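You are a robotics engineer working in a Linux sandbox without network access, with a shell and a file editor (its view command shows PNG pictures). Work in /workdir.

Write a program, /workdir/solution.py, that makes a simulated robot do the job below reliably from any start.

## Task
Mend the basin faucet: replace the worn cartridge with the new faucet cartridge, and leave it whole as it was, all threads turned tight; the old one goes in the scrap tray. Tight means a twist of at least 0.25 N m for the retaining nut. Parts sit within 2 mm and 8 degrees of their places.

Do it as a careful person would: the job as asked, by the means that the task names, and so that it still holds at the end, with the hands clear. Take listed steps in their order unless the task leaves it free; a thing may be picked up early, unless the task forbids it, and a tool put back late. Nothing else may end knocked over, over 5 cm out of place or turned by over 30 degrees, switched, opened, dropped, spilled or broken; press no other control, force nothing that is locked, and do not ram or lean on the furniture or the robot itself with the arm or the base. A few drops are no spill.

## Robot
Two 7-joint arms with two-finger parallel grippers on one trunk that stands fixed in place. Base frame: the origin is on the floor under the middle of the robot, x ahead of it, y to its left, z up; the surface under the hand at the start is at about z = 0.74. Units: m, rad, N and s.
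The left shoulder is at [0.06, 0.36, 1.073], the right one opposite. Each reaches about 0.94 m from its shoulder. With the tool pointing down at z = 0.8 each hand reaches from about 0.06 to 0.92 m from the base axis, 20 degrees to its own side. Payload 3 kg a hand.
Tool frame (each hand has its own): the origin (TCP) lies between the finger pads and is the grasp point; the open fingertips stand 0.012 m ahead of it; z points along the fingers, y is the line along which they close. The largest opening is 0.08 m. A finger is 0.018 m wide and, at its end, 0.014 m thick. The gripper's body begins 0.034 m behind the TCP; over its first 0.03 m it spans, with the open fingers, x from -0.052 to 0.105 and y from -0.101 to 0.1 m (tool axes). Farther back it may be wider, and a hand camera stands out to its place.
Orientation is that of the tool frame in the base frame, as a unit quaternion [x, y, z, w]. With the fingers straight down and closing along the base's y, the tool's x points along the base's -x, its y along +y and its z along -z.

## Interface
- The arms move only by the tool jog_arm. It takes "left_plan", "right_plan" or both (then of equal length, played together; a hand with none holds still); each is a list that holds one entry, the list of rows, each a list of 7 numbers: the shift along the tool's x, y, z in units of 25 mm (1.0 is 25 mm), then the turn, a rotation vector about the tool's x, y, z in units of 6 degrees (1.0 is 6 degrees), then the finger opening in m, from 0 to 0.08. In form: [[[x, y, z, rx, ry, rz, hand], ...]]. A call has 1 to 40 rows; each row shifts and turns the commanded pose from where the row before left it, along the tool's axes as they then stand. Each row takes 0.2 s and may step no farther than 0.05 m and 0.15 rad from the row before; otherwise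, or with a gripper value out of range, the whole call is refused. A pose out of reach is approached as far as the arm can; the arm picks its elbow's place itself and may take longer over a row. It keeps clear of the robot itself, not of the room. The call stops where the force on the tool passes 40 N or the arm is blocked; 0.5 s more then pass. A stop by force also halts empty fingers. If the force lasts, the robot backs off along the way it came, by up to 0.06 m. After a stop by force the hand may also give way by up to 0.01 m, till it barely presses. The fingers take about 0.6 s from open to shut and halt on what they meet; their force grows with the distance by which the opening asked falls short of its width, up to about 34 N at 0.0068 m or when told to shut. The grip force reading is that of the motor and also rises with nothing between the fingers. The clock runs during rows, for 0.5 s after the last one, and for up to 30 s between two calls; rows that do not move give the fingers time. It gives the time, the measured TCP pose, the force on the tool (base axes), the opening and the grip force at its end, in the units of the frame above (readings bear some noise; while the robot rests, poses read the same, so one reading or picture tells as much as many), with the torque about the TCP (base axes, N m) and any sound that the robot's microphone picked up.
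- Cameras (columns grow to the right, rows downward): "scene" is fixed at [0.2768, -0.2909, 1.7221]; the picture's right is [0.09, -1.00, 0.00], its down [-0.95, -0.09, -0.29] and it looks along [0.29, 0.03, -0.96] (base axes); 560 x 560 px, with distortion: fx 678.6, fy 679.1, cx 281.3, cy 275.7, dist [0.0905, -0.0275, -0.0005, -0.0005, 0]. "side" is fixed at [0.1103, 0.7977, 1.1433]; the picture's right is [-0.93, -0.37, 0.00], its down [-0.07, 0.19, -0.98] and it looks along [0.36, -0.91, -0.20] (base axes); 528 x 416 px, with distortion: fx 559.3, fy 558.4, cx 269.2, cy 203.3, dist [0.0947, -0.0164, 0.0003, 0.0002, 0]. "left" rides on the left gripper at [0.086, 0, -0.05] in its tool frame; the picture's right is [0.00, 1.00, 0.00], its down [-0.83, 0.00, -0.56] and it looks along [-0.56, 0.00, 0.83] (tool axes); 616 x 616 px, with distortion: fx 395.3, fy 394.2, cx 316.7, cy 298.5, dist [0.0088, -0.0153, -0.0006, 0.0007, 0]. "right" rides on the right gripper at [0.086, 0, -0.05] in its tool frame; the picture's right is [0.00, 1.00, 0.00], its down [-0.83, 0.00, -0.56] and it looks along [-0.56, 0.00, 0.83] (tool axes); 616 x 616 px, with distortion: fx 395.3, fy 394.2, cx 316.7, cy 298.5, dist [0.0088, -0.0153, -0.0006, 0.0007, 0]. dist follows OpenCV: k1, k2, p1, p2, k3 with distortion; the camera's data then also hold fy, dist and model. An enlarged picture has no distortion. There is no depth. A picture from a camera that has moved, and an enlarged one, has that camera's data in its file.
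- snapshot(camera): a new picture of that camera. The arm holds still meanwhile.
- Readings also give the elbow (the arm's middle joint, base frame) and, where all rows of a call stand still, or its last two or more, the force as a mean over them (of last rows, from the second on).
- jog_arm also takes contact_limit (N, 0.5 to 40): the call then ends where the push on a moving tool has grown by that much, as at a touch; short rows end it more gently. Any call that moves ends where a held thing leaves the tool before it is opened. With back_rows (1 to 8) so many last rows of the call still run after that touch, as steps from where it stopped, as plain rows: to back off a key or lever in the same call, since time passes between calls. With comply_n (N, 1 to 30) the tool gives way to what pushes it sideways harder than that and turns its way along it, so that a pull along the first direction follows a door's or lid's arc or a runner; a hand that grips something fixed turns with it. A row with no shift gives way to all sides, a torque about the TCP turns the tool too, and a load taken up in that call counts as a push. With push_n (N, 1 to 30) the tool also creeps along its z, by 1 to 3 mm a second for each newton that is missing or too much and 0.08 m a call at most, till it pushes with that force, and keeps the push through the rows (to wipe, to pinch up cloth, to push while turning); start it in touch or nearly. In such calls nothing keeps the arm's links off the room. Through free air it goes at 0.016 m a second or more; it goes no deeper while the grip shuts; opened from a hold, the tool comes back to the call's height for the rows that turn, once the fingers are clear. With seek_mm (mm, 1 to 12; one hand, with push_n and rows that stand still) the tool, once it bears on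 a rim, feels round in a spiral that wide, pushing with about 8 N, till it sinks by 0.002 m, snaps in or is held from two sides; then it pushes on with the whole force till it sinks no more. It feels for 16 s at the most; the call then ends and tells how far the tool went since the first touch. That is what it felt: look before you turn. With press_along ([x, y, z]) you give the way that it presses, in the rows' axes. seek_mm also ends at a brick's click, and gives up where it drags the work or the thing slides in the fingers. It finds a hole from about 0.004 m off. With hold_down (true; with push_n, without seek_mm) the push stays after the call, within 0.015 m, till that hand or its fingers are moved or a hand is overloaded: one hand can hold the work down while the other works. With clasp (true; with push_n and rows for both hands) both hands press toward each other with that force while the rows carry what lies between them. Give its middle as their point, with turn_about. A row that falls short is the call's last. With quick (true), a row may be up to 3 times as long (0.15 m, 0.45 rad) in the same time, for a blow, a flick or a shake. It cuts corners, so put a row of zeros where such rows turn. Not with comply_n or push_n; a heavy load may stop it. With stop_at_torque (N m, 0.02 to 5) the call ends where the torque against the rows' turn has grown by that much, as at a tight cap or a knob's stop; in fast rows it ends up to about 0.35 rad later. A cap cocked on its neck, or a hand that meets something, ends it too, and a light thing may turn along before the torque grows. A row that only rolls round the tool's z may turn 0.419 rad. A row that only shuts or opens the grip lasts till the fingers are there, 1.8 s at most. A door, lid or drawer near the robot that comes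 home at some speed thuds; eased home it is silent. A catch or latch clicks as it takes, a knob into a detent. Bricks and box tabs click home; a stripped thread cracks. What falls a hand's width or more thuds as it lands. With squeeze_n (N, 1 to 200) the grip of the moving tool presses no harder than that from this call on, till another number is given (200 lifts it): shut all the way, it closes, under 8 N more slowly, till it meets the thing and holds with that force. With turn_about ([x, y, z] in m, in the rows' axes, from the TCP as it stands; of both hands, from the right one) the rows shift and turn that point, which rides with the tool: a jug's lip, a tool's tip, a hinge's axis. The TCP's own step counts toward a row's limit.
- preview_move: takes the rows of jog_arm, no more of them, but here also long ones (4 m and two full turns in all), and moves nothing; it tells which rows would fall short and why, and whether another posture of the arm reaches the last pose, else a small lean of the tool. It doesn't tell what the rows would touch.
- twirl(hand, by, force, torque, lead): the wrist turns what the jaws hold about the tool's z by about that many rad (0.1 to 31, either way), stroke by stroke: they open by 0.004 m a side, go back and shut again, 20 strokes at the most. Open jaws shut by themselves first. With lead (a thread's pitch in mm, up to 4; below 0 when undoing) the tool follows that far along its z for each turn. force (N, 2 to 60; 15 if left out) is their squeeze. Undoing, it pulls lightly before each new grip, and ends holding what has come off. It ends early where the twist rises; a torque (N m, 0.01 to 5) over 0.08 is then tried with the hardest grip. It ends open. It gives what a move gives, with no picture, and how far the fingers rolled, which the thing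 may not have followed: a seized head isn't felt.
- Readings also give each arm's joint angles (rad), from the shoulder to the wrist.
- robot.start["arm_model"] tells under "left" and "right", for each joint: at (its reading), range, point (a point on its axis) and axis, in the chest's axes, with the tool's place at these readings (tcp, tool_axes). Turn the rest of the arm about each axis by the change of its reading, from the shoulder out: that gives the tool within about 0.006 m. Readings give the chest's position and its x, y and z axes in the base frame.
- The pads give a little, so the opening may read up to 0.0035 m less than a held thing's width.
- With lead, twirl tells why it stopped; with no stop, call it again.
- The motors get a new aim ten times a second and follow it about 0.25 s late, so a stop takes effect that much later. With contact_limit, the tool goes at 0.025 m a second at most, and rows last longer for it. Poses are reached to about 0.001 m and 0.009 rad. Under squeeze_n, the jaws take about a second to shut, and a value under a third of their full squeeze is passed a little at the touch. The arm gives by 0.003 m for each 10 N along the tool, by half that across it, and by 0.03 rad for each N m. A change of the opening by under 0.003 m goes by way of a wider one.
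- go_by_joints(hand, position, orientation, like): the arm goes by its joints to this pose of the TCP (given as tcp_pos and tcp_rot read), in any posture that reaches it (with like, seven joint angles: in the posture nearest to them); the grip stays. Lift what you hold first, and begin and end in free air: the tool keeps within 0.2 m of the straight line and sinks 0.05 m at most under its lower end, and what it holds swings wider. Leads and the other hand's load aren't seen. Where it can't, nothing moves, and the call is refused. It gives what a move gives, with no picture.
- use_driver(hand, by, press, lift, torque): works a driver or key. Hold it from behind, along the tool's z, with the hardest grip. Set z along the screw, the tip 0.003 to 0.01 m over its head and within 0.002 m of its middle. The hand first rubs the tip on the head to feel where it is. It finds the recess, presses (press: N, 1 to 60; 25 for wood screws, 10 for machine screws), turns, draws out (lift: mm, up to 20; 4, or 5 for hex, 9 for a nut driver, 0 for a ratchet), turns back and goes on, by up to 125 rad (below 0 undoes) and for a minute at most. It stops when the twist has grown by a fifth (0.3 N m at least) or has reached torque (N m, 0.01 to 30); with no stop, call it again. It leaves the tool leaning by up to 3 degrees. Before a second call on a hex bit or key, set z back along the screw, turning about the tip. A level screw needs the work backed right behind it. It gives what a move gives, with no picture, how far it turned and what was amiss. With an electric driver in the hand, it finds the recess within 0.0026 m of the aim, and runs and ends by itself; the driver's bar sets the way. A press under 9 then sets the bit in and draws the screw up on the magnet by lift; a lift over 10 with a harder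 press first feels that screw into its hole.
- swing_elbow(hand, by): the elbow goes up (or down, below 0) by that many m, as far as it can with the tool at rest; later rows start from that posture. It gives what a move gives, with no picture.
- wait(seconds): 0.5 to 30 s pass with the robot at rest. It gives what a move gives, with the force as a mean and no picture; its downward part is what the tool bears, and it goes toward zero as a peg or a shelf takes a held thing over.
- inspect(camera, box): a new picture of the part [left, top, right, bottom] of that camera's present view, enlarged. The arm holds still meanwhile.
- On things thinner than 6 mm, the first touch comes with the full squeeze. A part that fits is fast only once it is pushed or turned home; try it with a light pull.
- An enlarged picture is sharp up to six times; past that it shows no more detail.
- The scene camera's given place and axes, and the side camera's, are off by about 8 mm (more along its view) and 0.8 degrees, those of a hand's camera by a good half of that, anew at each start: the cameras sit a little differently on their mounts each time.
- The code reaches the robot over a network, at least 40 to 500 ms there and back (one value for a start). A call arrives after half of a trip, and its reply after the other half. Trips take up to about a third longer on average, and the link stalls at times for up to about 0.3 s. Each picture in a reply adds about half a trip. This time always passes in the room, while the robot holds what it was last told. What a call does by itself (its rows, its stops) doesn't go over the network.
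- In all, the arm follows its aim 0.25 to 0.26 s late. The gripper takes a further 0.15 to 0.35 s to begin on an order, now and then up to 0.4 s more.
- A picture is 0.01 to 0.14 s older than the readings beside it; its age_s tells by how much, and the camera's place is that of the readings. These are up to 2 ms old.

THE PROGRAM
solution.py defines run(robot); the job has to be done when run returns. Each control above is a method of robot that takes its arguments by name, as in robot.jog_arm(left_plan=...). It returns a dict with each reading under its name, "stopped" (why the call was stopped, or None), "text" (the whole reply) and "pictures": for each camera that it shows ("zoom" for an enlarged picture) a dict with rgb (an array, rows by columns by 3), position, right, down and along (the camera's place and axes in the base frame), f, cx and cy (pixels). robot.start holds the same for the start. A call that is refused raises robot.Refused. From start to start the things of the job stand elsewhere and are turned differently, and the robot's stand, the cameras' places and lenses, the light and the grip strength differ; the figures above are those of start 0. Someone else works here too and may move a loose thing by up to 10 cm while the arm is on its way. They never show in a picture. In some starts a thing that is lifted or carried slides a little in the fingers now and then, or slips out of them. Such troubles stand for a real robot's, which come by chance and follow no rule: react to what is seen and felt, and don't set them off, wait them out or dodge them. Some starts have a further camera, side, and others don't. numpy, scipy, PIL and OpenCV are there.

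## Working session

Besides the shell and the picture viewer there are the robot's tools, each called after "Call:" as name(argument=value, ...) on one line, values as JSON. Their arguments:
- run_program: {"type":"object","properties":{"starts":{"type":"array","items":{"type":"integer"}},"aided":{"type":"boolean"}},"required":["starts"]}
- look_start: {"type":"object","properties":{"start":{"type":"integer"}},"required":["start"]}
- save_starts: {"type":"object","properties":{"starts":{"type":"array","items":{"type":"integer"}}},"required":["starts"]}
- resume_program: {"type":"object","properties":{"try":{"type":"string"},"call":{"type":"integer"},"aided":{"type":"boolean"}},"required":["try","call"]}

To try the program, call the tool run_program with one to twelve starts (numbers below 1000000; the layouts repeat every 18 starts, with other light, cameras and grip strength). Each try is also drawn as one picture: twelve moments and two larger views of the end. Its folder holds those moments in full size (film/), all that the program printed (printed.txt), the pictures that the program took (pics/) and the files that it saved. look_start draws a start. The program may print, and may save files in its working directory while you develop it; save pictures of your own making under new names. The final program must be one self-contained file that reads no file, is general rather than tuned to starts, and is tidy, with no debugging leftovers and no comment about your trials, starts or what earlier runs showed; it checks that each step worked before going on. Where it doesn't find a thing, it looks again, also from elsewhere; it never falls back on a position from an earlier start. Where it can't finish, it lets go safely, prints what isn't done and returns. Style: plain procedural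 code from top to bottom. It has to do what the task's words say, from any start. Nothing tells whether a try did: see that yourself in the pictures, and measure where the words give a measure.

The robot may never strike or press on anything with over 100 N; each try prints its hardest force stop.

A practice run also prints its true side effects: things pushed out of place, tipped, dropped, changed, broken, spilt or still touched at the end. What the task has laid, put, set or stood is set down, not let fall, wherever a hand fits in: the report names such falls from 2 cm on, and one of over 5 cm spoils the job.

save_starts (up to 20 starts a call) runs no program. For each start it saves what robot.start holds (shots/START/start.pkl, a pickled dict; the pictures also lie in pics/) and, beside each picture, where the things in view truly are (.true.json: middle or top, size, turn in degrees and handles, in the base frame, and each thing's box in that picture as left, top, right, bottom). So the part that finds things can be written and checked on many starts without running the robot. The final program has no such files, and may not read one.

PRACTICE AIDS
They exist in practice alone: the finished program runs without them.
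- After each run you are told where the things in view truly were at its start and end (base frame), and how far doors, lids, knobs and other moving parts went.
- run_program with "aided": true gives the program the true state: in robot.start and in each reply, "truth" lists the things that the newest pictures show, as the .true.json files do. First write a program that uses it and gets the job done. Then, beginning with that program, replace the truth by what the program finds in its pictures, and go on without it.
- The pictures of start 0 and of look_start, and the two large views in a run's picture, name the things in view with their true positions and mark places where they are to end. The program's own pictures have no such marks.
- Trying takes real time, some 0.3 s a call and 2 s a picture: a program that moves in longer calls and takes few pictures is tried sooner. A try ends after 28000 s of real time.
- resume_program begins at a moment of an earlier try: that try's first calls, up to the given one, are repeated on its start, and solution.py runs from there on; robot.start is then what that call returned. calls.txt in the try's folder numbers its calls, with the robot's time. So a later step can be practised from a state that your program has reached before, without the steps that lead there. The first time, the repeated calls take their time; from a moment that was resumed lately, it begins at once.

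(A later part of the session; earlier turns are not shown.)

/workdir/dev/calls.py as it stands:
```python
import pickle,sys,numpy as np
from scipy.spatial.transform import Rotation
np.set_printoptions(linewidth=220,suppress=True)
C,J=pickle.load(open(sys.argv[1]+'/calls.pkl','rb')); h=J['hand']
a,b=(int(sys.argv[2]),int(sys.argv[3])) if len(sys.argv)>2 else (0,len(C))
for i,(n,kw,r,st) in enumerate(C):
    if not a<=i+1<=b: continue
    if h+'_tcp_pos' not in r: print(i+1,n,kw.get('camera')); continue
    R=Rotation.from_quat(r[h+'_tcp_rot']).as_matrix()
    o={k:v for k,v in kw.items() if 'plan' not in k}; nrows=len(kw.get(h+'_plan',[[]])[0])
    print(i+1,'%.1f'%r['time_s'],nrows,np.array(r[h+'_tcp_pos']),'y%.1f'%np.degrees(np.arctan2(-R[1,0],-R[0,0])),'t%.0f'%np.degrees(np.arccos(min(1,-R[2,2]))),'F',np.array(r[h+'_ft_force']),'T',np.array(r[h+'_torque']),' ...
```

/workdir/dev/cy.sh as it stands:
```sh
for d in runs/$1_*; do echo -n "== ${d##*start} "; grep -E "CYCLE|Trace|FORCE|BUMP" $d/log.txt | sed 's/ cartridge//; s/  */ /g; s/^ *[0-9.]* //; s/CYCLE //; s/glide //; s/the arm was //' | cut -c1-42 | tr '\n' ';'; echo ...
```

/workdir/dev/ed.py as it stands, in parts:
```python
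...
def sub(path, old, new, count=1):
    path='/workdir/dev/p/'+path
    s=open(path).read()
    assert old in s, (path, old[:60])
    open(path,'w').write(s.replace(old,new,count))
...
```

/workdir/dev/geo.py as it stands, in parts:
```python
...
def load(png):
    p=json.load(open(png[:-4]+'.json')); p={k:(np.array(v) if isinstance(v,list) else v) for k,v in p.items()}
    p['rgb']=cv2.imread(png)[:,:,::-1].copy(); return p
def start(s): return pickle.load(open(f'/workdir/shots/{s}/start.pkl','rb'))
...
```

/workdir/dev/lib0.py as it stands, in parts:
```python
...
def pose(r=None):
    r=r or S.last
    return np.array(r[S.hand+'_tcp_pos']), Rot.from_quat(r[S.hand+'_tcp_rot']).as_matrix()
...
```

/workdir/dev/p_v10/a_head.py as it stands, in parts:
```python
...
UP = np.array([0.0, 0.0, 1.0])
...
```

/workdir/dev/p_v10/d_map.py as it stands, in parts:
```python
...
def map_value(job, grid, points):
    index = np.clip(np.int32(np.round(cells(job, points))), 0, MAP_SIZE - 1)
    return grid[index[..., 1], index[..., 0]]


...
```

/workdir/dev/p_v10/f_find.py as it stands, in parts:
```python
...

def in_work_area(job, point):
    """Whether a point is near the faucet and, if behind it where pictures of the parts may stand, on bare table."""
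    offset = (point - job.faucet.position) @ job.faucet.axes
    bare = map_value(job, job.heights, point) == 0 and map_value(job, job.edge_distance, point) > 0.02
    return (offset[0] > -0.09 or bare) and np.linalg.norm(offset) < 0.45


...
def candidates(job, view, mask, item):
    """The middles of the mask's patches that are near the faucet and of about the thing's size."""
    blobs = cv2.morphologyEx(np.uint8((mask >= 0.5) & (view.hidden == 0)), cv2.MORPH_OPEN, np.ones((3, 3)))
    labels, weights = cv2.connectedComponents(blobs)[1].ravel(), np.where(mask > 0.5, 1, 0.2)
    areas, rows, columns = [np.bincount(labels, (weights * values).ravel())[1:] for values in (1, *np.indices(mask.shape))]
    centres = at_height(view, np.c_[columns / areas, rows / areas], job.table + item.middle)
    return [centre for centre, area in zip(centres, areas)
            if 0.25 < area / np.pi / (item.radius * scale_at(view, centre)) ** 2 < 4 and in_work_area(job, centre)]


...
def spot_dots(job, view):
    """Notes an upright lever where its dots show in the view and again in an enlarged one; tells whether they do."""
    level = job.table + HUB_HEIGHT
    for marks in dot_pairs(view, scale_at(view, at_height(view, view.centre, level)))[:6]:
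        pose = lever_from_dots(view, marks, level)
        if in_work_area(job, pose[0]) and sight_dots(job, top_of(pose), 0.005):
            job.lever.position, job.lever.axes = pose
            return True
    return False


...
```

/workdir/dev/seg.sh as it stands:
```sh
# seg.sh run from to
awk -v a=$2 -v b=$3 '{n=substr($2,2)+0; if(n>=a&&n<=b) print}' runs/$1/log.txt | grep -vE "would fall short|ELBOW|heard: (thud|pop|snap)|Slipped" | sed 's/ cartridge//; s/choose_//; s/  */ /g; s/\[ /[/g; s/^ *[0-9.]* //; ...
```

```bash
cd /workdir && sh dev/seg.sh 059_start366 36 215 140; echo; sh dev/seg.sh 059_start379 90 290 140; python dev/calls.py runs/059_start366 193 200 j
```

```text
#39 set_down [0.08 0.088 0.012] yaw 66 pitch 0
#44 measure_lever FAILED
#44 find_on_faucet False lever at [0. 0. 124.] y0 t0 ERR [71.8 263.6 127.9] y-146.8 T175
#57 find lever at [19.8 297.5 25.7] y-32 t176 ERR [53. -33.9 29.6] y-179.2 T175
#59 grip yaw 58 pitch -57 way 0 cost 2.54
#61 check_place True lever at [19.8 297.5 25.7] y-32 t176 ERR [53. -33.9 29.6] y-179.2 T175
#65 check_place True lever at [19.3 297.7 25.7] y-32 t176 ERR [53.5 -34.2 29.6] y-179.2 T175
#67 set_down [0.139 -0.2 0.021] yaw -64 pitch 34
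#71 measure_held False lever at [140.2 -200.5 41.7] y-141 t89 inhand [-0.8 -0.4 0.3]
#79 find lever at [134.5 -200.4 21. ] y119 t90 ERR [-23.8 -29.6 19.9] y9.5 T91
#82 grip yaw 120 pitch 29 way 0 cost 1.37
#85 check_place True lever at [134.5 -200.4 21. ] y119 t90 ERR [-23.8 -29.6 19.9] y9.5 T91
#89 check_place True lever at [134.2 -200.6 21. ] y119 t90 ERR [-25. -29.6 19.9] y10.5 T91
#91 set_down [0.108 0.1 0.015] yaw -44 pitch -40
#93 measure_held False lever at [110.3 97.3 27.5] y38 t21 inhand [-1.6 0. 7.5]
#110 find lever at [103.1 116.3 -0.4] y26 t0 ERR [0.3 0.3 -0.5] y-0.3 T0
#110 bring DONE lever
#152 set_down [0.064 -0.136 0.018] yaw 6 pitch 0
#155 measure_held True nut at [62.9 -136.9 18.3] y-44 t0 ERR [0.5 0.2 0.5] y-19.9 T0 inhand [-0.8 0.6 17.2]
#162 find nut at [62.2 -137. 0. ] y-169 t0 ERR [0.2 0.3 0.2] y-145.0 T0
#162 bring DONE nut
#166 find scrap tray at [-36.6 -189.9 0. ] y-87 t0 ERR [0.8 0.5 0.7] y-179.9 T0
#172 set_down [-0.037 -0.19 0.069] yaw -4 pitch 0
#174 measure_held True worn at [-37.2 -190.4 44.2] y-4 t1 ERR [1.9 0.1 -0.6] y0.1 T0 inhand [-0. 0.3 69.1]
#175 check_place True scrap tray at [-38.2 -189.3 0. ] y-87 t0 ERR [2.4 -0. 0.7] y-179.9 T0
#182 find worn at [-36.5 -191. 4. ] y-4 t0 ERR [0.2 0.8 0.2] y0.3 T0
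#182 bring DONE worn
#186 find new at [134.5 -99.4 0. ] y-99 t0 ERR [0.2 0.9 0.2] y0.4 T0
#187 grip yaw -99 pitch 0 way 0 cost 0.02
#190 check_place True new at [135.3 -98.4 0. ] y-99 t0 ERR [-0.6 -0. 0.2] y0.4 T0
#194 check_place True new at [135.4 -98.4 0. ] y-99 t0 ERR [0.4 -0.1 0.2] y0.6 T0
#196 glide BUMP : the arm was blocked (forearm on something outside); the commanded pose is now 
#198 measure_held True new at [6.2 -2.8 121.2] y-4 t0 ERR [0.1 0.4 0.4] y0.3 T0 inhand [-0.7 0.8 64.1]
#201 measure_held True new at [0.2 -0.7 127.8] y-0 t0 ERR [0.1 0.2 -0. ] y0.0 T0 inhand [-0.8 0.5 63.9]
#203 lower_to new at [-0.5 -0.8 92.1] y-0 t0 ERR [0.8 0.4 -35.7] y0.0 T0
#206 lower_to new at [0.3 -0.4 92. ] y0 t0
#209 lower_to new at [0.4 0.1 77.7] y-0 t0
#214 measure_held True new at [-0.7 0.4 110.7] y-0 t0 ERR [1. 0.1 -0.1] y0.1 T1 inhand [-0.9 0.5 64. ]

#96 set_down [0.13 0.096 0.018] yaw -25 pitch 0
#108 fit_freely 0.98
#108 find_perched True nut at [-0.1 -0.1 91.9] y-164 t1 ERR [1. 0.5 0.8] y169.0 T0
#108 find_on_faucet True nut at [-0.1 -0.1 91.9] y-164 t1 ERR [1. 0.5 0.8] y169.0 T0
#112 stroke 5 the torque grew by the amount 
#116 stroke 6 the torque grew by the amount 
#120 set_down [0.13 0.096 0.018] yaw -25 pitch 0
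#123 measure_held True nut at [129.6 95.2 18.5] y170 t1 ERR [-0.2 0.4 0.4] y169.5 T0 inhand [-0.4 -0. 18.5]
#127 TEXT ['left hand out of reach, approached as far as the arm can: row 11 (row 11: the arm is stretched; short by 0.006 m and 0.052 rad)'
#130 find nut at [129.4 96.5 0. ] y147 t0 ERR [0.9 -0.4 -0.1] y146.3 T0
#130 bring DONE nut
#135 find scrap tray at [-35.7 -188.8 0. ] y-87 t0 ERR [1.5 0. 0.4] y-180.0 T0
#141 set_down [-0.036 -0.189 0.068] yaw 45 pitch 0
#143 measure_held True worn at [-37.6 -188.4 49. ] y0 t1 ERR [1.1 1. -1.1] y-0.9 T0 inhand [-1.4 -0.4 65.3]
#144 check_place True scrap tray at [-38.2 -189.8 0. ] y-87 t0 ERR [2.6 2.5 0.4] y-180.0 T0
#151 find worn at [-36.7 -187.9 4. ] y1 t0 ERR [0.8 0. -0.1] y0.0 T0
#151 bring DONE worn
#155 find new at [121.1 30.8 0. ] y-140 t0 ERR [1.4 0.4 -0.1] y-0.1 T0
#156 grip yaw -95 pitch -17 way 1 cost 1.47
#158 check_place True new at [121.7 30.4 0. ] y-140 t0 ERR [0.7 0.3 -0.1] y-0.1 T0
#163 check_place True new at [122.3 29.6 -0. ] y-140 t0 ERR [-0.3 -0.6 -0.1] y-0.2 T1
#165 lower_into_place False
#167 set_down [0.073 0.055 0.065] yaw -35 pitch -17
#169 measure_held True new at [74.2 50.3 14.4] y-80 t1 ERR [1. -0.8 0.3] y-0.0 T0 inhand [-16.1 -0.1 66.8]
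#173 TEXT ['left hand out of reach, approached as far as the arm can: row 8 (row 8: the arm is stretched; short by 0.011 m and 0.087 rad)']
#176 find new at [73.3 50.9 0. ] y-80 t0 ERR [1. -0.6 -0.1] y-0.5 T0
#177 grip yaw -34 pitch 0 way 0 cost 0.00
#179 check_place True new at [73.3 50.9 0. ] y-80 t0 ERR [1. -0.6 -0.1] y-0.5 T0
#183 check_place True new at [73.8 51. 0. ] y-80 t0 ERR [0.7 -1.1 -0.1] y-0.4 T0
#186 measure_held True new at [-0. 0.8 110.6] y-0 t0 ERR [1.5 0.8 -0.5] y0.0 T0 inhand [-1.1 -0.2 66.5]
#188 lower_to new at [-0. -0.1 82.7] y-0 t0 ERR [0.9 1.4 -28.4] y0.0 T0
#191 lower_to new at [-0.2 0. 69.5] y-0 t0
#191 lower_into_place True
#196 find_on_faucet True new at [0.4 0.1 69.6] y0 t0 ERR [0.7 -0. -0.5] y0.1 T0
#196 bring DONE new
#197 TEXT ['left hand out of reach, approached as far as the arm can: row 7 (row 7: the arm is stretched; short by 0.006 m and 0.017 rad)']
#200 find nut at [128.9 96.2 0. ] y180 t0 ERR [1.1 0.2 -0.1] y178.7 T0
#201 grip yaw -15 pitch 0 way 0 cost 0.05
#203 check_place False nut at [128.9 96.2 0. ] y180 t0 ERR [45.1 -52.8 -0.1] y-177.3 T0
#203 take_loose FAILED
#204 TEXT ['left hand out of reach, approached as far as the arm can: row 10 (row 10: the arm is stretched; short by 0.005 m and 0.035 rad)'
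#207 find nut at [120. 8.2 0. ] y160 t0 ERR [1.1 0.6 -0.1] y163.3 T0
#209 grip yaw -115 pitch -52 way 1 cost 1.50
#210 glide BUMP the arm was blocked (hand on something outside); the commanded pose is now the 
#214 check_place True nut at [120.9 8.1 0. ] y160 t0 ERR [0.4 0.1 -0.1] y163.3 T0
#219 check_place True nut at [121.1 7.5 -0. ] y160 t0 ERR [-0.3 0.4 -0.1] y163.3 T0
#221 lower_into_place False
#230 set_down [0.13 -0.244 0.02 ] yaw -5 pitch -46
#233 measure_held False nut at [129.7 -242.6 29.1] y-89 t6 ERR [1.6 -0.1 0. ] y163.7 T6 inhand [-13.8 -0. 10.5]
#240 find nut at [129.7 -243.3 0. ] y160 t0 ERR [1.1 0.4 -0.1] y54.2 T0
#241 grip yaw -5 pitch 0 way 0 cost 0.04
#243 check_place True nut at [129.7 -243.3 0. ] y160 t0 ERR [1.1 0.4 -0.1] y54.2 T0
#248 check_place True nut at [129.8 -243.5 0. ] y160 t0 ERR [0.9 0.4 -0.1] y54.2 T0
#252 measure_held True nut at [-0.7 0.4 152.3] y-100 t1 ERR [0.7 0.7 0.2] y54.1 T0 inhand [-0.4 -0.4 17.8]
#255 lower_to nut at [-1.9 -0.1 107.2] y-99 t0
#259 lower_to nut at [-0.2 -0.3 91.4] y-100 t0
#259 lower_into_place True
193 429.2 1 [ 0.4044 -0.2205  0.8045] y-98.4 t0 F [-0.1  0.8 -0.3] T [-0.01  0.01 -0.03] w 0.0083 E [ 0.13 -0.22  1.36] [-1.63 -0.32  2.22  2.73  0.88  0.33  1.47]  
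194 snapshot right
195 431.1 3 [ 0.4041 -0.221   0.8178] y-98.4 t0 F [ 1.  -0.3 -1.2] T [-0.01  0.04 -0.02] w 0.0083 E [ 0.13 -0.24  1.37] [-1.52 -0.27  2.08  2.76  0.77  0.34  1.55]  
196 444.1 33 [ 0.5322 -0.3165  0.9158] y-3.7 t1 F [ 0.7  0.  -0.8] T [-0.01  0.01 -0.01] w 0.0083 E [ 0.16 -0.42  1.38] [-1.31  0.22  1.38  2.47 -0.37  0.66  0.42] {'contact_limit': 8} stopped in row 32 (right hand): the arm was blocked (forearm on someth
197 445.7 4 [ 0.5325 -0.3169  0.9255] y-3.7 t1 F [-0.1 -0.9 -0.8] T [ 0.05 -0.03  0.01] w 0.0083 E [ 0.15 -0.41  1.38] [-1.4   0.2   1.48  2.47 -0.33  0.68  0.39] {'contact_limit': 12} 
198 snapshot right
199 448.3 0 [ 0.5327 -0.3168  0.9258] y-3.6 t1 F [ 0.  -0.1 -0.8] T [0.01 0.02 0.02] w 0.0083 E [ 0.14 -0.36  1.39] [-0.83  0.02  0.92  2.48 -0.05  0.65  0.19] {'hand': 'right', 'position': [0.53229, -0.31662, 0.9257099999999998], 'like': [-0.7894516009279753, 0.009385858763134917, 0.8804423880719032, 2.479608893113648, -0.028389557599508633, 0.639247462651502, 0.17833334352948418], 'orientation': [0.03201521083858087, 0.9994748633669469, -0.004001901354822608, 0.003001426016116957]} 
200 449.8 3 [ 0.5386 -0.3193  0.9319] y-0.0 t0 F [ 1.4  1.1 -0.2] T [-0.01  0.    0.01] w 0.0083 E [ 0.15 -0.36  1.38] [-0.83  0.03  0.91  2.45 -0.04  0.67  0.11] {'contact_limit': 8} 
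```

```bash
cd /workdir && for b in 047 048 049 050 051 052 053 054 055 056 057 058 059; do n=$(ls -d runs/${b}_* 2>/dev/null | wc -l); echo "$b runs=$n forearm=$(cat runs/${b}_*/log.txt 2>/dev/null | grep -c 'BUMP.*forearm') hand=$(cat runs/${b}_*/log.txt 2>/dev/null | grep -c 'BUMP.*(hand') other=$(cat runs/${b}_*/log.txt 2>/dev/null | grep 'BUMP' | grep -vc -E 'forearm|\(hand') force=$(cat runs/${b}_*/log.txt 2>/dev/null | grep -c FORCE)"; done; python dev/calls.py runs/059_start379 207 222; cat dev/calls.py | head -30
```

```text
047 runs=10 forearm=4 hand=0 other=1 force=4
048 runs=12 forearm=0 hand=0 other=0 force=0
049 runs=12 forearm=0 hand=0 other=0 force=0
050 runs=8 forearm=0 hand=0 other=0 force=0
051 runs=8 forearm=3 hand=0 other=2 force=0
052 runs=12 forearm=0 hand=1 other=3 force=0
053 runs=12 forearm=2 hand=0 other=2 force=3
054 runs=3 forearm=0 hand=0 other=0 force=164
055 runs=2 forearm=0 hand=0 other=0 force=0
056 runs=12 forearm=0 hand=0 other=0 force=0
057 runs=10 forearm=18 hand=0 other=7 force=4
058 runs=8 forearm=2 hand=0 other=0 force=1
059 runs=12 forearm=1 hand=1 other=0 force=2
207 inspect left
208 preview_move None
209 preview_move None
210 386.8 28 [0.7057 0.1529 0.9243] y-56.5 t36 F [0.6 0.  0.6] T [ 0.02 -0.01  0.01] w 0.0758 E [0.31 0.23 1.23]  stopped in row 15 (left hand): the arm was blocked (hand on something 
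211 388.6 6 [0.706  0.1533 0.9389] y-56.5 t36 F [0.7 0.2 0.1] T [-0.02  0.    0.01] w 0.0758 E [0.31 0.23 1.23] {'contact_limit': 12} 
212 392.9 19 [0.7051 0.1525 0.954 ] y0.8 t16 F [-1.4  0.2  0.3] T [-0.02  0.   -0.02] w 0.0758 E [0.31 0.28 1.27] {'contact_limit': 8} 
213 399.3 29 [0.6447 0.1518 0.8067] y-114.8 t52 F [-0.8  0.3  0.3] T [0.02 0.   0.01] w 0.0758 E [0.29 0.21 1.25]  
214 snapshot left
215 400.3 1 [0.6448 0.1517 0.8069] y-114.8 t52 F [-0.3  0.2  0.3] T [-0.02  0.01  0.01] w 0.0758 E [0.29 0.21 1.25]  
216 402.6 9 [0.6456 0.1517 0.7723] y-114.8 t52 F [ 0.6 -0.2  0.1] T [-0.02  0.06  0.04] w 0.0758 E [0.3  0.2  1.23] {'contact_limit': 5} 
217 406.4 16 [0.6699 0.2068 0.7572] y-114.8 t52 F [0.7 0.2 0.3] T [-0.02  0.03 -0.01] w 0.0758 E [0.32 0.22 1.22] {'contact_limit': 5} 
218 408.1 1 [0.6699 0.2067 0.7572] y-114.9 t52 F [ 1.  -0.4 -0.7] T [ 0.03 -0.03 -0.01] w 0.0534 E [0.32 0.22 1.22]  
219 snapshot left
220 412.1 16 [0.6461 0.1514 0.772 ] y-114.8 t52 F [ 0.1  0.  -1.5] T [0.   0.   0.01] w 0.0534 E [0.3  0.21 1.23] {'contact_limit': 12} 
221 413.1 2 [0.6461 0.1518 0.7773] y-114.9 t52 F [ 0.7 -0.2 -2.2] T [ 0.01 -0.01  0.  ] w 0.0534 E [0.3  0.2  1.23]  
222 414.0 2 [0.6465 0.1519 0.7821] y-114.9 t52 F [ 0.   0.9 -1. ] T [-0.02 -0.02  0.02] w 0.0534 E [0.3  0.21 1.23]  
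import pickle,sys,numpy as np
from scipy.spatial.transform import Rotation
np.set_printoptions(linewidth=220,suppress=True)
C,J=pickle.load(open(sys.argv[1]+'/calls.pkl','rb')); h=J['hand']
a,b=(int(sys.argv[2]),int(sys.argv[3])) if len(sys.argv)>2 else (0,len(C))
for i,(n,kw,r,st) in enumerate(C):
    if not a<=i+1<=b: continue
    if h+'_tcp_pos' not in r: print(i+1,n,kw.get('camera')); continue
    R=Rotation.from_quat(r[h+'_tcp_rot']).as_matrix()
    o={k:v for k,v in kw.items() if 'plan' not in k}; nrows=len(kw.get(h+'_plan',[[]])[0])
    print(i+1,'%.1f'%r['time_s'],nrows,np.array(r[h+'_tcp_pos']),'y%.1f'%np.degrees(np.arctan2(-R[1,0],-R[0,0])),'t%.0f'%np.degrees(np.arccos(min(1,-R[2,2]))),'F',np.array(r[h+'_ft_force']),'T',np.array(r[h+'_torque']),'w',r[h+'_grip_width'],'E',np.array(r[h+'_elbow']).round(2),*([np.array(r[h+'_joint angles']).round(2)] if len(sys.argv)>4 else []),o or '',(r['stopped'] or '')[:70])
```

```bash
cd /workdir && cat dev/x_lever.py; sh dev/cy.sh 058; grep -n "LANDED" runs/058_start349/log.txt runs/058_start358/log.txt | cut -c1-200
```

```text
# practice only: drops parts round the faucet again and again
def mend_faucet(job):
    look_over_the_work(job)
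    rng = np.random.default_rng(int(job.robot.start["pictures"]["scene"]["rgb"].sum()))
    alive = [job.lever]
    for cycle in range(CYCLES):
        for part in list(alive):
            state = []

            def put(job):
                if state:
                    return park(job)
                where = np.array([rng.uniform(0.02, 0.11), rng.choice([-1, 1]) * rng.uniform(0.01, 0.06), rng.uniform(0.05, 0.12)])
                axes = downward(job.neutral + rng.uniform(-1, 1))
                carry(job, job.faucet.position + job.faucet.axes @ where - axes @ job.in_hand[0], axes)
                state.append(_Proxy.t)
                job.robot.jog_arm(**{job.hand + "_plan": [[[0, 0, 0, 0, 0, 0, min(0.08, job.held.width + 0.03)]] * 3]})
                LOG("DROP", part.name, "from", ((held_pose(job)[0] - job.faucet.position) @ job.faucet.axes * 1000).round())
                for camera in ("scene", job.hand):
                    job.robot.snapshot(camera=camera)
                    t = _truth(job.held.name)
                    if t:
                        LOG("LANDED", ((t[0] - job.faucet.position) @ job.faucet.axes * 1000).round(), "yaw %.0f tilt %s" % (np.degrees(back_yaw(t[1]) - job.yaw), t[2]))
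                        break
                jog(job, [[0, 0, 0, 0, 0, 0, job.opening]])

            def arrived(job, part):
                if not (state and is_parked(job, part)):
                    return False
                chosen = choose_grip(job, part)
                return bool(chosen) and chosen.cost < 0.9 and not chosen.way.any()

            try:
                if not on_axis(job, part):
                    find(job, part)
                bring(job, part, put, arrived)
                LOG("CYCLE OK", part.name, "%.0f s" % (_Proxy.t - state[0]))
            except GiveUp as why:
                LOG("CYCLE LOST", part.name, why)
                alive.remove(part)
                if job.held:
                    lower_to(job, job.table, force=5, step=0.004)
                    release(job)
                if on_axis(job, job.lever) or over_faucet(job, job.lever):
                    return


CYCLES = 3
== 348 #102 OK lever 153 s;#185 OK lever 89 s;#309 OK lever 199 s;
== 349 #94 OK lever 78 s;#142 LOST lever the fingers can't get at t;
== 351 #124 OK lever 160 s;#196 OK lever 72 s;#270 OK lever 69 s;
== 352 #154 BUMP : blocked (forearm on something ;#156 BUMP blocked (forearm on something ou;#180 OK lever 297 s;#227 OK lever 19 s;#275 OK lever 25 s;
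== 353 #125 OK lever 202 s;#378 OK lever 693 s;#473 LOST lever the lever was not found;
== 355 #294 OK lever 446 s;#361 OK lever 73 s;#411 LOST lever the lever was not found;
== 357 #117 OK lever 166 s;#164 OK lever 34 s;#240 OK lever 102 s;
== 358 #103 OK lever 95 s;#595 FORCE stopped in row 18 (right hand):;#741 LOST lever the lever was not found;
runs/058_start349/log.txt:8:  71.1 #43 LANDED [165.  15.   0.] yaw 52 tilt 0
runs/058_start349/log.txt:30: 189.0 #122 LANDED [169. -71.   0.] yaw 151 tilt 175
runs/058_start358/log.txt:8:  85.7 #43 LANDED [104. -60.   0.] yaw 2 tilt 0
runs/058_start358/log.txt:406: 727.1 #663 LANDED [ 133. -126.    1.] yaw -152 tilt 91
```

```bash
cd /workdir && diff -rq dev/p dev/p_v10; sh dev/seg.sh 058_start349 118 145 150; echo; sh dev/seg.sh 058_start358 103 260 130 | head -70
```

```text
#120 measure_held True lever at [38.2 -49.2 127.9] y33 t1 ERR [0.2 0.2 -0.4] y0.3 T1 inhand [-0.4 -0.2 13.6]
#121 DROP lever from [38. -49. 128.]
#122 LANDED [169. -71. 0.] yaw 151 tilt 175
#126 TEXT ['right hand out of reach, approached as far as the arm can: row 9 (row 9: the arm is stretched; short by 0.008 m and 0.035 rad)']
#127 measure_lever FAILED
#127 find_on_faucet False lever at [0. 0. 124.] y0 t0 ERR [168.5 -71.2 123.7] y-151.0 T175
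#133 TEXT ['right hand out of reach, approached as far as the arm can: row 3 (row 3: the arm is stretched; short by 0.031 m and 0.0 rad)']
#137 TEXT ['right hand out of reach, approached as far as the arm can: row 2 (row 2: the arm is stretched; short by 0.012 m and 0.017 rad)']
#140 TEXT ['right hand out of reach, approached as far as the arm can: row 2 (row 2: the arm is stretched; short by 0.013 m and 0.035 rad)']
#142 find lever at [-274.6 63.9 2.6] y-47 t16 ERR [443.1 -135.3 2.3] y161.9 T175
#142 grip NONE
#142 grip NONE
#142 !! shove GiveUp("the fingers can't get at the lever")
#142 !! take_loose GiveUp("the fingers can't get at the lever")
#142 !! bring GiveUp("the fingers can't get at the lever")
#142 CYCLE LOST lever the fingers can't get at the lever
#144 TEXT ['right hand out of reach, approached as far as the arm can: row 2 (row 2: the arm is stretched; short by 0.021 m and 0.0 rad)']
#144 END

#103 grip yaw 5 pitch 6 way 0 cost 0.24
#103 bring DONE lever
#103 CYCLE OK lever 95 s
#105 TEXT ['right hand out of reach, approached as far as the arm can: row 2 (row 2: joint 5, 6 at its end (1 is at the shoulder);
#110 TEXT ['right hand out of reach, approached as far as the arm can: row 2 (row 2: joint 5, 6 at its end (1 is at the shoulder);
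#113 TEXT ['right hand out of reach, approached as far as the arm can: row 2 (row 2: joint 5, 6 at its end (1 is at the shoulder);
#115 find lever at [111.8 -175. -0.8] y-25 t0 ERR [1.2 -0.8 -1.3] y-0.9 T0
#120 grip yaw 5 pitch 6 way 0 cost 0.24
#121 TEXT ['right hand out of reach, approached as far as the arm can: row 3 (row 3: joint 5, 6 at its end (1 is at the shoulder);
#124 check_place True lever at [111.8 -175.2 -0.8] y-24 t0 ERR [1.2 -0.7 -1.3] y-0.9 T0
#125 TEXT ['right hand out of reach, approached as far as the arm can: row 2 (row 2: joint 5, 6 at its end (1 is at the shoulder);
#126 TEXT ['right hand out of reach, approached as far as the arm can: row 2 (row 2: joint 5, 6 at its end (1 is at the shoulder);
#127 TEXT ['right hand out of reach, approached as far as the arm can: row 2 (row 2: joint 5, 6 at its end (1 is at the shoulder);
#130 take_loose FAILED
#132 TEXT ['right hand out of reach, approached as far as the arm can: row 7 (row 7: joint 5, 6 at its end (1 is at the shoulder);
#137 TEXT ['right hand out of reach, approached as far as the arm can: row 2 (row 2: joint 5, 6 at its end (1 is at the shoulder);
#140 TEXT ['right hand out of reach, approached as far as the arm can: row 2 (row 2: joint 5, 6 at its end (1 is at the shoulder);
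#142 find lever at [111.8 -175.2 -0.6] y-25 t0 ERR [1.3 -0.7 -1.1] y-0.9 T0
#150 grip yaw 5 pitch 6 way 0 cost 0.64
#151 TEXT ['right hand out of reach, approached as far as the arm can: row 2 (row 2: joint 5, 6 at its end (1 is at the shoulder);
#154 check_place True lever at [112. -175.3 -0.6] y-25 t0 ERR [1. -0.5 -1.1] y-0.9 T0
#155 TEXT ['right hand out of reach, approached as far as the arm can: row 1 (row 1: joint 5, 6 at its end (1 is at the shoulder);
#156 TEXT ['right hand out of reach, approached as far as the arm can: row 1 (row 1: joint 5, 6 at its end (1 is at the shoulder);
#157 TEXT ['right hand out of reach, approached as far as the arm can: row 1 (row 1: joint 5, 6 at its end (1 is at the shoulder);
#160 take_loose FAILED
#162 TEXT ['right hand out of reach, approached as far as the arm can: row 7 (row 7: joint 5, 6 at its end (1 is at the shoulder);
#167 TEXT ['right hand out of reach, approached as far as the arm can: row 2 (row 2: joint 5, 6 at its end (1 is at the shoulder);
#171 TEXT ['right hand out of reach, approached as far as the arm can: row 2 (row 2: joint 5, 6 at its end (1 is at the shoulder);
#173 find lever at [112.2 -175.4 -0.9] y-25 t0 ERR [0.8 -0.4 -1.4] y-0.9 T0
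#181 grip yaw 5 pitch 6 way 0 cost 1.04
#183 TEXT ['right hand out of reach, approached as far as the arm can: row 2 (row 2: joint 5, 6 at its end (1 is at the shoulder);
#186 check_place True lever at [111.9 -175.1 -0.9] y-25 t0 ERR [1.1 -0.7 -1.4] y-0.9 T0
#187 TEXT ['right hand out of reach, approached as far as the arm can: row 1 (row 1: joint 5, 6 at its end (1 is at the shoulder);
#188 TEXT ['right hand out of reach, approached as far as the arm can: row 1 (row 1: joint 5, 6 at its end (1 is at the shoulder);
#189 TEXT ['right hand out of reach, approached as far as the arm can: row 1 (row 1: joint 5, 6 at its end (1 is at the shoulder);
#192 take_loose FAILED
#194 TEXT ['right hand out of reach, approached as far as the arm can: row 8 (row 8: joint 5, 6 at its end (1 is at the shoulder);
#199 TEXT ['right hand out of reach, approached as far as the arm can: row 2 (row 2: joint 5, 6 at its end (1 is at the shoulder);
#203 TEXT ['right hand out of reach, approached as far as the arm can: row 3 (row 3: joint 5, 6 at its end (1 is at the shoulder);
#205 find lever at [112.1 -175.2 -0.6] y-25 t0 ERR [0.9 -0.6 -1.1] y-0.9 T0
#212 grip yaw -25 pitch 6 way 0 cost 1.16
#229 shove at [0.098 -0.133 0.017] yaw -15 pitch 17 way [0.008 -0.018 0. ] 
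#231 TEXT ['right hand out of reach, approached as far as the arm can: row 3 (row 3: joint 5, 6 at its end (1 is at the shoulder);
#231 take_loose FAILED
#233 TEXT ['right hand out of reach, approached as far as the arm can: row 2 (row 2: joint 5, 6 at its end (1 is at the shoulder);
#238 TEXT ['right hand out of reach, approached as far as the arm can: row 2 (row 2: joint 5, 6 at its end (1 is at the shoulder);
#242 TEXT ['right hand out of reach, approached as far as the arm can: row 2 (row 2: joint 5, 6 at its end (1 is at the shoulder);
#244 find lever at [112.1 -175.4 -0.3] y-24 t0 ERR [0.9 -0.5 -0.8] y-0.9 T0
#249 grip yaw 5 pitch 6 way 0 cost 0.24
#251 TEXT ['right hand out of reach, approached as far as the arm can: row 3 (row 3: joint 5, 6 at its end (1 is at the shoulder);
#254 check_place True lever at [112.1 -175.5 -0.3] y-24 t0 ERR [0.9 -0.4 -0.8] y-0.9 T0
#255 TEXT ['right hand out of reach, approached as far as the arm can: row 1 (row 1: joint 5, 6 at its end (1 is at the shoulder);
#256 TEXT ['right hand out of reach, approached as far as the arm can: row 1 (row 1: joint 5, 6 at its end (1 is at the shoulder);
#257 TEXT ['right hand out of reach, approached as far as the arm can: row 1 (row 1: joint 5, 6 at its end (1 is at the shoulder);
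#260 take_loose FAILED
```

```bash
cd /workdir && python - <<'E'
import pickle,numpy as np
from scipy.spatial.transform import Rotation
np.set_printoptions(linewidth=200,suppress=True)
C,J=pickle.load(open('runs/058_start358/calls.pkl','rb'))
for i,(n,kw,r,st) in enumerate(C):
    if 60<=i+1<=133 and 'right_tcp_pos' in r and n in('jog_arm','go_by_joints'):
        R=Rotation.from_quat(r['right_tcp_rot']).as_matrix()
        print(i+1,n[:3],np.round(r['right_tcp_pos'],3),'y%.0f t%.0f'%(np.degrees(np.arctan2(-R[1,0],-R[0,0])),np.degrees(np.arccos(min(1,-R[2,2])))),np.round(r['right_joint angles'],2))
for k in (116,120,121,125):
    print(k,C[k-1][0],[l for l in C[k-1][2]['text'].split('\n') if 'reach' in l or 'short' in l or 'posture' in l])
import glob
s=pickle.load(open(sorted(glob.glob('shots/*/start.pkl'))[0],'rb'))
print(np.array(s['arm_model']['right']['range']).T)
E
grep -c "joint 5" runs/0[45]*/log.txt | grep -v ":0"
```

```text
63 jog [ 0.469 -0.262  0.832] y2 t34 [ 1.85  0.83 -1.2   2.64  2.37  0.42 -1.42]
65 jog [ 0.469 -0.262  0.832] y2 t34 [ 1.85  0.83 -1.2   2.64  2.37  0.41 -1.42]
66 jog [ 0.47  -0.262  0.774] y2 t34 [ 1.75  1.01 -1.03  2.57  2.55  0.52 -1.44]
67 jog [ 0.47  -0.262  0.774] y2 t34 [ 1.75  1.01 -1.03  2.57  2.54  0.52 -1.44]
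69 jog [ 0.469 -0.263  0.787] y2 t34 [ 1.77  0.97 -1.07  2.59  2.5   0.5  -1.44]
71 jog [ 0.467 -0.116  0.791] y-25 t34 [ 1.36  0.76 -0.47  2.11  2.31 -0.37 -0.9 ]
75 jog [ 0.466 -0.116  0.773] y-24 t34 [ 1.39  0.82 -0.48  2.1   2.3  -0.34 -0.86]
76 jog [ 0.467 -0.116  0.773] y-24 t34 [ 1.38  0.82 -0.48  2.1   2.3  -0.34 -0.86]
77 jog [ 0.444 -0.105  0.811] y-24 t34 [ 1.4   0.69 -0.45  2.15  2.3  -0.43 -0.87]
78 go_ [ 0.444 -0.106  0.81 ] y-25 t34 [ 1.55  0.77 -0.68  2.09  2.73 -0.37 -1.28]
79 jog [ 0.456 -0.112  0.922] y-24 t29 [ 1.52  0.48 -0.78  2.06  2.86 -0.57 -1.68]
83 go_ [ 0.456 -0.112  0.922] y-24 t29 [ 1.51  0.48 -0.78  2.06  2.86 -0.57 -1.68]
84 jog [ 0.458 -0.113  0.922] y-23 t29 [ 1.48  0.47 -0.76  2.06  2.86 -0.57 -1.71]
86 go_ [ 0.458 -0.112  0.922] y-23 t29 [ 1.48  0.47 -0.76  2.06  2.86 -0.57 -1.7 ]
87 jog [ 0.461 -0.116  0.922] y-23 t28 [ 1.46  0.46 -0.75  2.06  2.87 -0.57 -1.73]
91 go_ [ 0.461 -0.116  0.922] y-23 t28 [ 1.46  0.46 -0.75  2.06  2.87 -0.57 -1.73]
92 jog [ 0.463 -0.117  0.922] y-22 t27 [ 1.4   0.44 -0.7   2.05  2.88 -0.57 -1.77]
95 go_ [ 0.464 -0.117  0.922] y-22 t27 [ 1.4   0.44 -0.7   2.05  2.88 -0.57 -1.77]
96 jog [ 0.466 -0.118  0.92 ] y-23 t25 [ 1.34  0.43 -0.66  2.04  2.88 -0.57 -1.78]
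104 go_ [ 0.466 -0.119  0.92 ] y-23 t25 [ 1.34  0.43 -0.66  2.04  2.88 -0.57 -1.78]
105 jog [ 0.466 -0.119  0.922] y-22 t25 [ 1.33  0.42 -0.65  2.05  2.88 -0.56 -1.8 ]
109 go_ [ 0.466 -0.12   0.923] y-22 t25 [ 1.3   0.4  -0.6   2.05  2.83 -0.57 -1.75]
110 jog [ 0.471 -0.121  0.921] y-22 t24 [ 1.23  0.4  -0.56  2.03  2.86 -0.57 -1.82]
113 jog [ 0.472 -0.122  0.92 ] y-21 t23 [ 1.2   0.4  -0.54  2.03  2.88 -0.57 -1.85]
121 jog [ 0.478 -0.126  0.92 ] y-18 t22 [ 1.09  0.38 -0.45  2.02  2.88 -0.57 -1.93]
125 jog [ 0.482 -0.128  0.918] y-16 t20 [ 1.    0.38 -0.38  2.01  2.88 -0.57 -1.99]
126 jog [ 0.486 -0.13   0.917] y-14 t20 [ 0.92  0.37 -0.31  2.    2.88 -0.57 -2.05]
127 jog [ 0.489 -0.133  0.916] y-12 t19 [ 0.84  0.36 -0.24  2.    2.88 -0.56 -2.1 ]
128 jog [ 0.489 -0.133  0.833] y-12 t19 [ 0.68  0.5  -0.    2.05  2.54 -0.43 -1.72]
129 jog [ 0.489 -0.134  0.776] y-12 t19 [ 0.77  0.63 -0.08  2.04  2.47 -0.32 -1.59]
130 jog [ 0.488 -0.133  0.796] y-12 t19 [ 0.74  0.58 -0.04  2.05  2.47 -0.36 -1.61]
131 go_ [ 0.489 -0.134  0.795] y-12 t19 [ 0.81  0.6  -0.16  2.02  2.68 -0.35 -1.82]
132 jog [ 0.489 -0.134  0.922] y-13 t19 [ 0.8   0.35 -0.2   2.    2.86 -0.57 -2.09]
116 preview_move ['right hand would fall short: row 1 (row 1: joint 5, 6 at its end (1 is at the shoulder); short by 0.057 m and 0.209 rad; another posture of the arm reaches the last pose)']
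120 preview_move ['every row is in reach']
121 jog_arm ['right hand out of reach, approached as far as the arm can: row 3 (row 3: joint 5, 6 at its end (1 is at the shoulder); short by 0.015 m and 0.122 rad)']
125 jog_arm ['right hand out of reach, approached as far as the arm can: row 2 (row 2: joint 5, 6 at its end (1 is at the shoulder); short by 0.005 m and 0.052 rad)']
[[-2.86234 -1.72788 -2.86234  0.10472 -2.86234 -0.57596 -3.64774]
 [ 2.86234  1.72788  2.86234  3.03687  2.86234  3.12414  2.07694]]
runs/042_start223/log.txt:526
runs/047_start226/log.txt:2
runs/052_start279/log.txt:21
runs/057_start348/log.txt:9
runs/057_start354/log.txt:28
runs/058_start353/log.txt:2
runs/058_start358/log.txt:366
```

```bash
cd /workdir && cat > /tmp/jl.py <<'E'
import pickle,numpy as np,glob,re,collections
np.set_printoptions(linewidth=200,suppress=True)
for d in sorted(glob.glob('runs/04[2-9]_*')+glob.glob('runs/05*')):
    try: C,J=pickle.load(open(d+'/calls.pkl','rb'))
    except Exception: continue
    h=J['hand']; cnt=collections.Counter(); flips=[]; neg=0
    for i,(n,kw,r,st) in enumerate(C):
        if n=='jog_arm':
            m=re.search(r'joint ([\d, ]+) at its end.*?short by ([\d.]+) m and ([\d.]+)',r['text'])
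            if m: cnt[m.group(1)]+=1
            q=r[h+'_joint angles']
            if q[5]<0 and abs(q[4])>1.57: flips.append(i+1)
            elif q[5]<0: neg+=1
    if cnt or flips or neg: print(d,dict(cnt),'flipped',len(flips),flips[:1],flips[-1:],'neg',neg,'of',len(C))
E
python /tmp/jl.py
```

```text
runs/043_start225 {} flipped 0 [] [] neg 4 of 244
runs/043_start228 {} flipped 0 [] [] neg 2 of 273
runs/052_start282 {} flipped 0 [] [] neg 4 of 251
runs/053_start284 {} flipped 0 [] [] neg 8 of 243
runs/056_start279 {} flipped 0 [] [] neg 4 of 247
runs/056_start284 {} flipped 0 [] [] neg 4 of 257
runs/056_start347 {} flipped 0 [] [] neg 6 of 287
runs/057_start348 {'1, 4': 2} flipped 0 [] [] neg 2 of 562
runs/057_start349 {} flipped 0 [] [] neg 9 of 829
runs/057_start351 {'3, 5': 1, '6': 1} flipped 0 [] [] neg 9 of 397
runs/057_start352 {} flipped 1 [246] [246] neg 6 of 649
runs/057_start353 {} flipped 0 [] [] neg 8 of 507
runs/057_start355 {'1': 14} flipped 0 [] [] neg 2 of 789
runs/057_start361 {} flipped 0 [] [] neg 16 of 554
runs/058_start351 {} flipped 0 [] [] neg 2 of 272
runs/058_start353 {} flipped 0 [] [] neg 15 of 475
runs/058_start358 {'5, 6': 104} flipped 158 [71] [744] neg 0 of 744
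runs/059_start369 {} flipped 0 [] [] neg 4 of 248
runs/059_start372 {} flipped 0 [] [] neg 4 of 269
```

```bash
cd /workdir && cat dev/pics.py | head -40; python dev/pics.py 058_start349 128 142 lever 4 400
```

```text
"""pics.py run a b name [cols] [size]: hand pictures between two calls, with mask and the pose noted after each"""
exec(open('/workdir/dev/ds.py').read())
run,a,b,name=sys.argv[1],int(sys.argv[2]),int(sys.argv[3]),sys.argv[4]
cols=int(sys.argv[5]) if len(sys.argv)>5 else 4; size=int(sys.argv[6]) if len(sys.argv)>6 else 390
S,J=load_run('runs/'+run); S=[s for s in S if s.cam==J['hand']]; ims=[]
for k,s in enumerate(S):
    if not a<=s.i<=b: continue
    job=job_of(J,s); it=part_of(job,name); v=screened(job,s.view,it)
    pos,ax=S[min(k+1,len(S)-1)].state['things'][name]
    im=show(s.view,shade(job,s.view,it.colour)*(v.hidden==0),placed(it.solids,pos,ax))
    im=cv2.resize(im,(size,size),interpolation=cv2.INTER_AREA); cv2.putText(im,str(s.i),(5,20),0,0.6,(255,255,255),2); ims.append(im)
print(len(ims)); sheet(ims[:12],cols)
10
```

View /tmp/m.png

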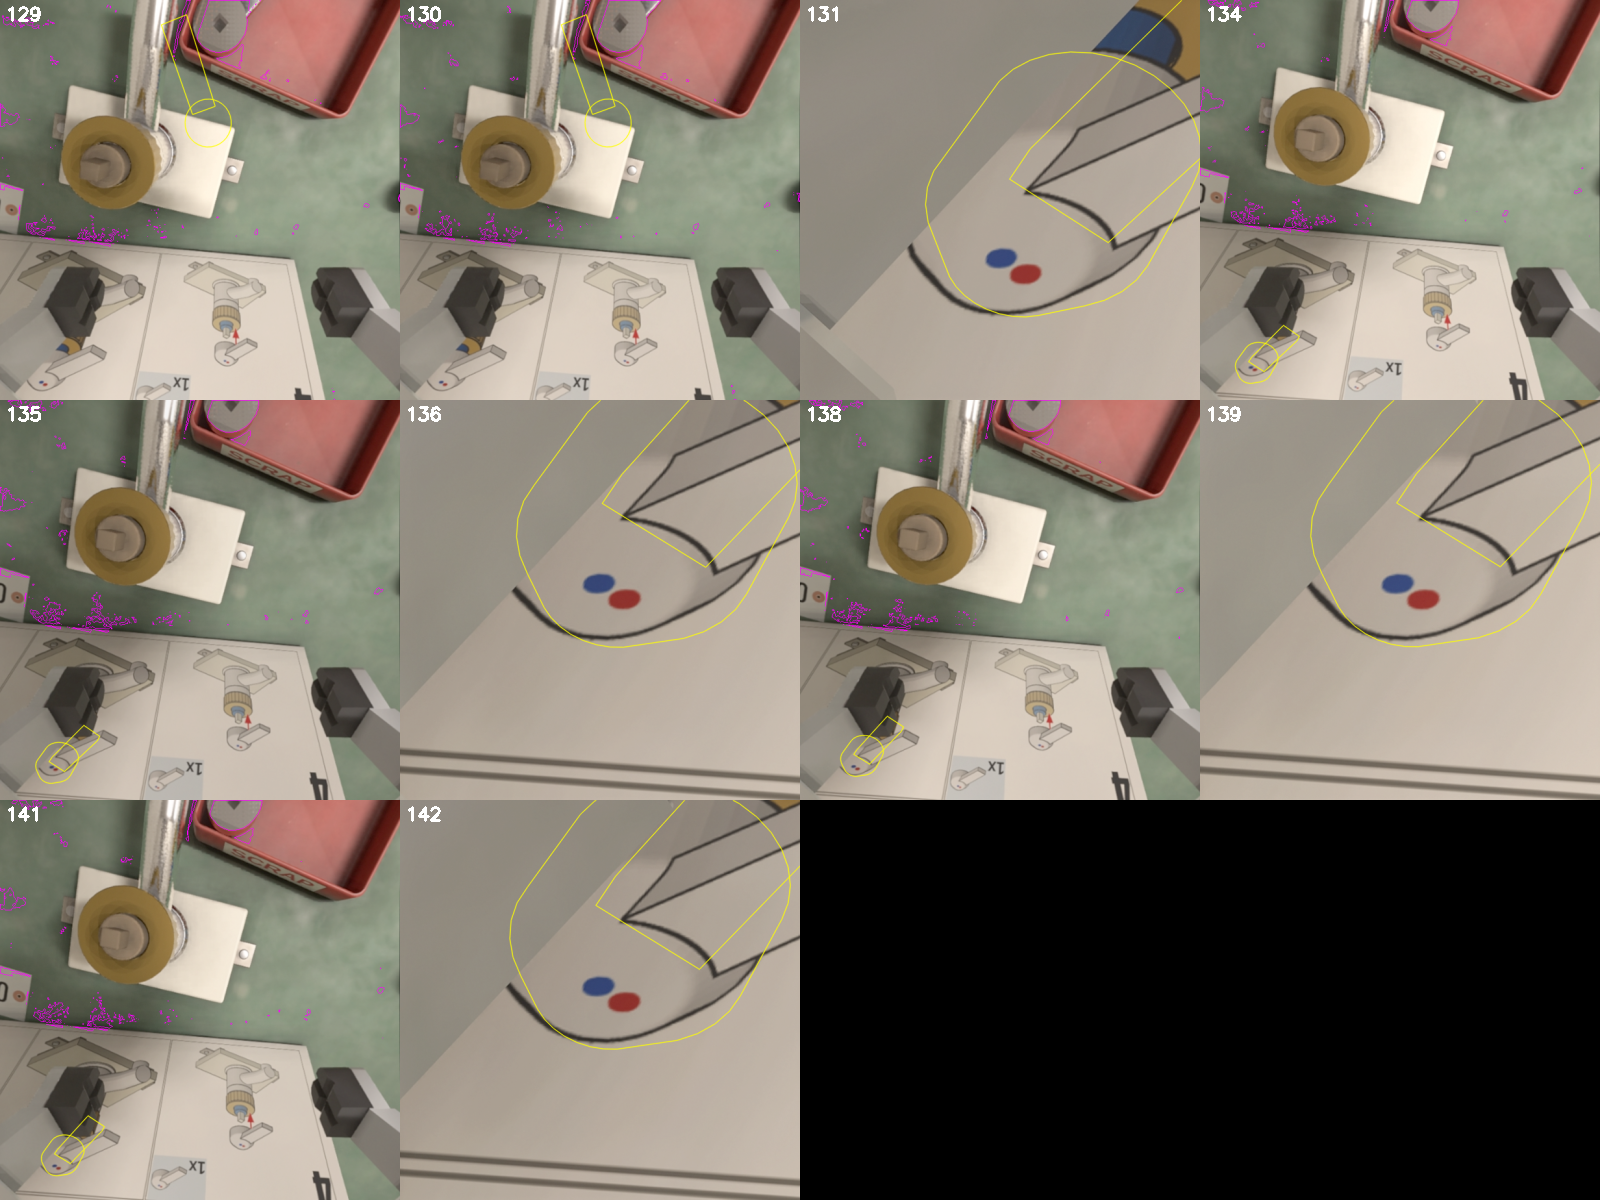

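```bash
cd /workdir && cat dev/ed.py && python - <<'E'
exec(open('dev/ed.py').read())
sub('f_find.py','''def in_work_area(job, point):
    """Whether a point is near the faucet and, if behind it where pictures of the parts may stand, on bare table."""
    offset = (point - job.faucet.position) @ job.faucet.axes
    bare = map_value(job, job.heights, point) == 0 and map_value(job, job.edge_distance, point) > 0.02
''','''def in_work_area(job, view, point):
    """Whether a point is near the faucet and, if behind it where pictures of the parts may stand, seen on bare table."""
    offset = (point - job.faucet.position) @ job.faucet.axes
    sight = np.linspace(point * [1, 1, 0], view.position - UP * job.table, 40)
    bare = (map_value(job, job.heights, sight) <= sight[:, 2]).all() and map_value(job, job.edge_distance, point) > 0.02
''')
sub('f_find.py','in_work_area(job, centre)','in_work_area(job, view, centre)')
sub('f_find.py','in_work_area(job, pose[0])','in_work_area(job, view, pose[0])')
E
sh dev/seg.sh 058_start355 361 415 150 | grep -v "out of reach"; python dev/pics.py 058_start355 385 411 lever 4 400
```

```text
import re
def sub(path, old, new, count=1):
    path='/workdir/dev/p/'+path
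    s=open(path).read()
    assert old in s, (path, old[:60])
    open(path,'w').write(s.replace(old,new,count))
def cut(path, name, new=""):
    path='/workdir/dev/p/'+path
    s=open(path).read()
    m=re.search(r'^def %s\(.*?(?=^def |^# ------|\Z)'%name, s, re.S|re.M)
    assert m, name
    new=new.strip("\n")+"\n" if new else ""
    tail = "\n\n" if m.end()<len(s) and new else ""
    out=s[:m.start()]+new+tail+s[m.end():]
    open(path,'w').write(out.rstrip("\n")+"\n")
#361 grip yaw 65 pitch 0 way 0 cost 0.10
#361 bring DONE lever
#361 CYCLE OK lever 73 s
#371 find lever at [69.1 95.1 0.2] y65 t0 ERR [-0.2 0.2 -0.2] y-0.1 T0
#372 grip yaw 65 pitch 0 way 0 cost 0.10
#376 check_place True lever at [69.2 95.2 0.2] y65 t0 ERR [-0.2 0.1 -0.2] y-0.1 T0
#382 check_place True lever at [70. 95.1 0.2] y65 t0 ERR [0.4 -0.1 -0.2] y-0.9 T0
#387 measure_held True lever at [31.2 -43.9 151.7] y44 t5 ERR [0.4 0.7 2.3] y0.1 T5 inhand [-0.4 0.3 14.2]
#388 DROP lever from [31. -44. 152.]
#389 LANDED [32. -9. 45.] yaw -61 tilt 90
#394 measure_lever FAILED
#394 find_on_faucet False lever at [0. 0. 124.] y0 t0 ERR [31.9 -9.4 78.6] y61.1 T90
#411 !! find GiveUp('the lever was not found')
#411 !! bring GiveUp('the lever was not found')
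#411 CYCLE LOST lever the lever was not found
#413 END
12
```

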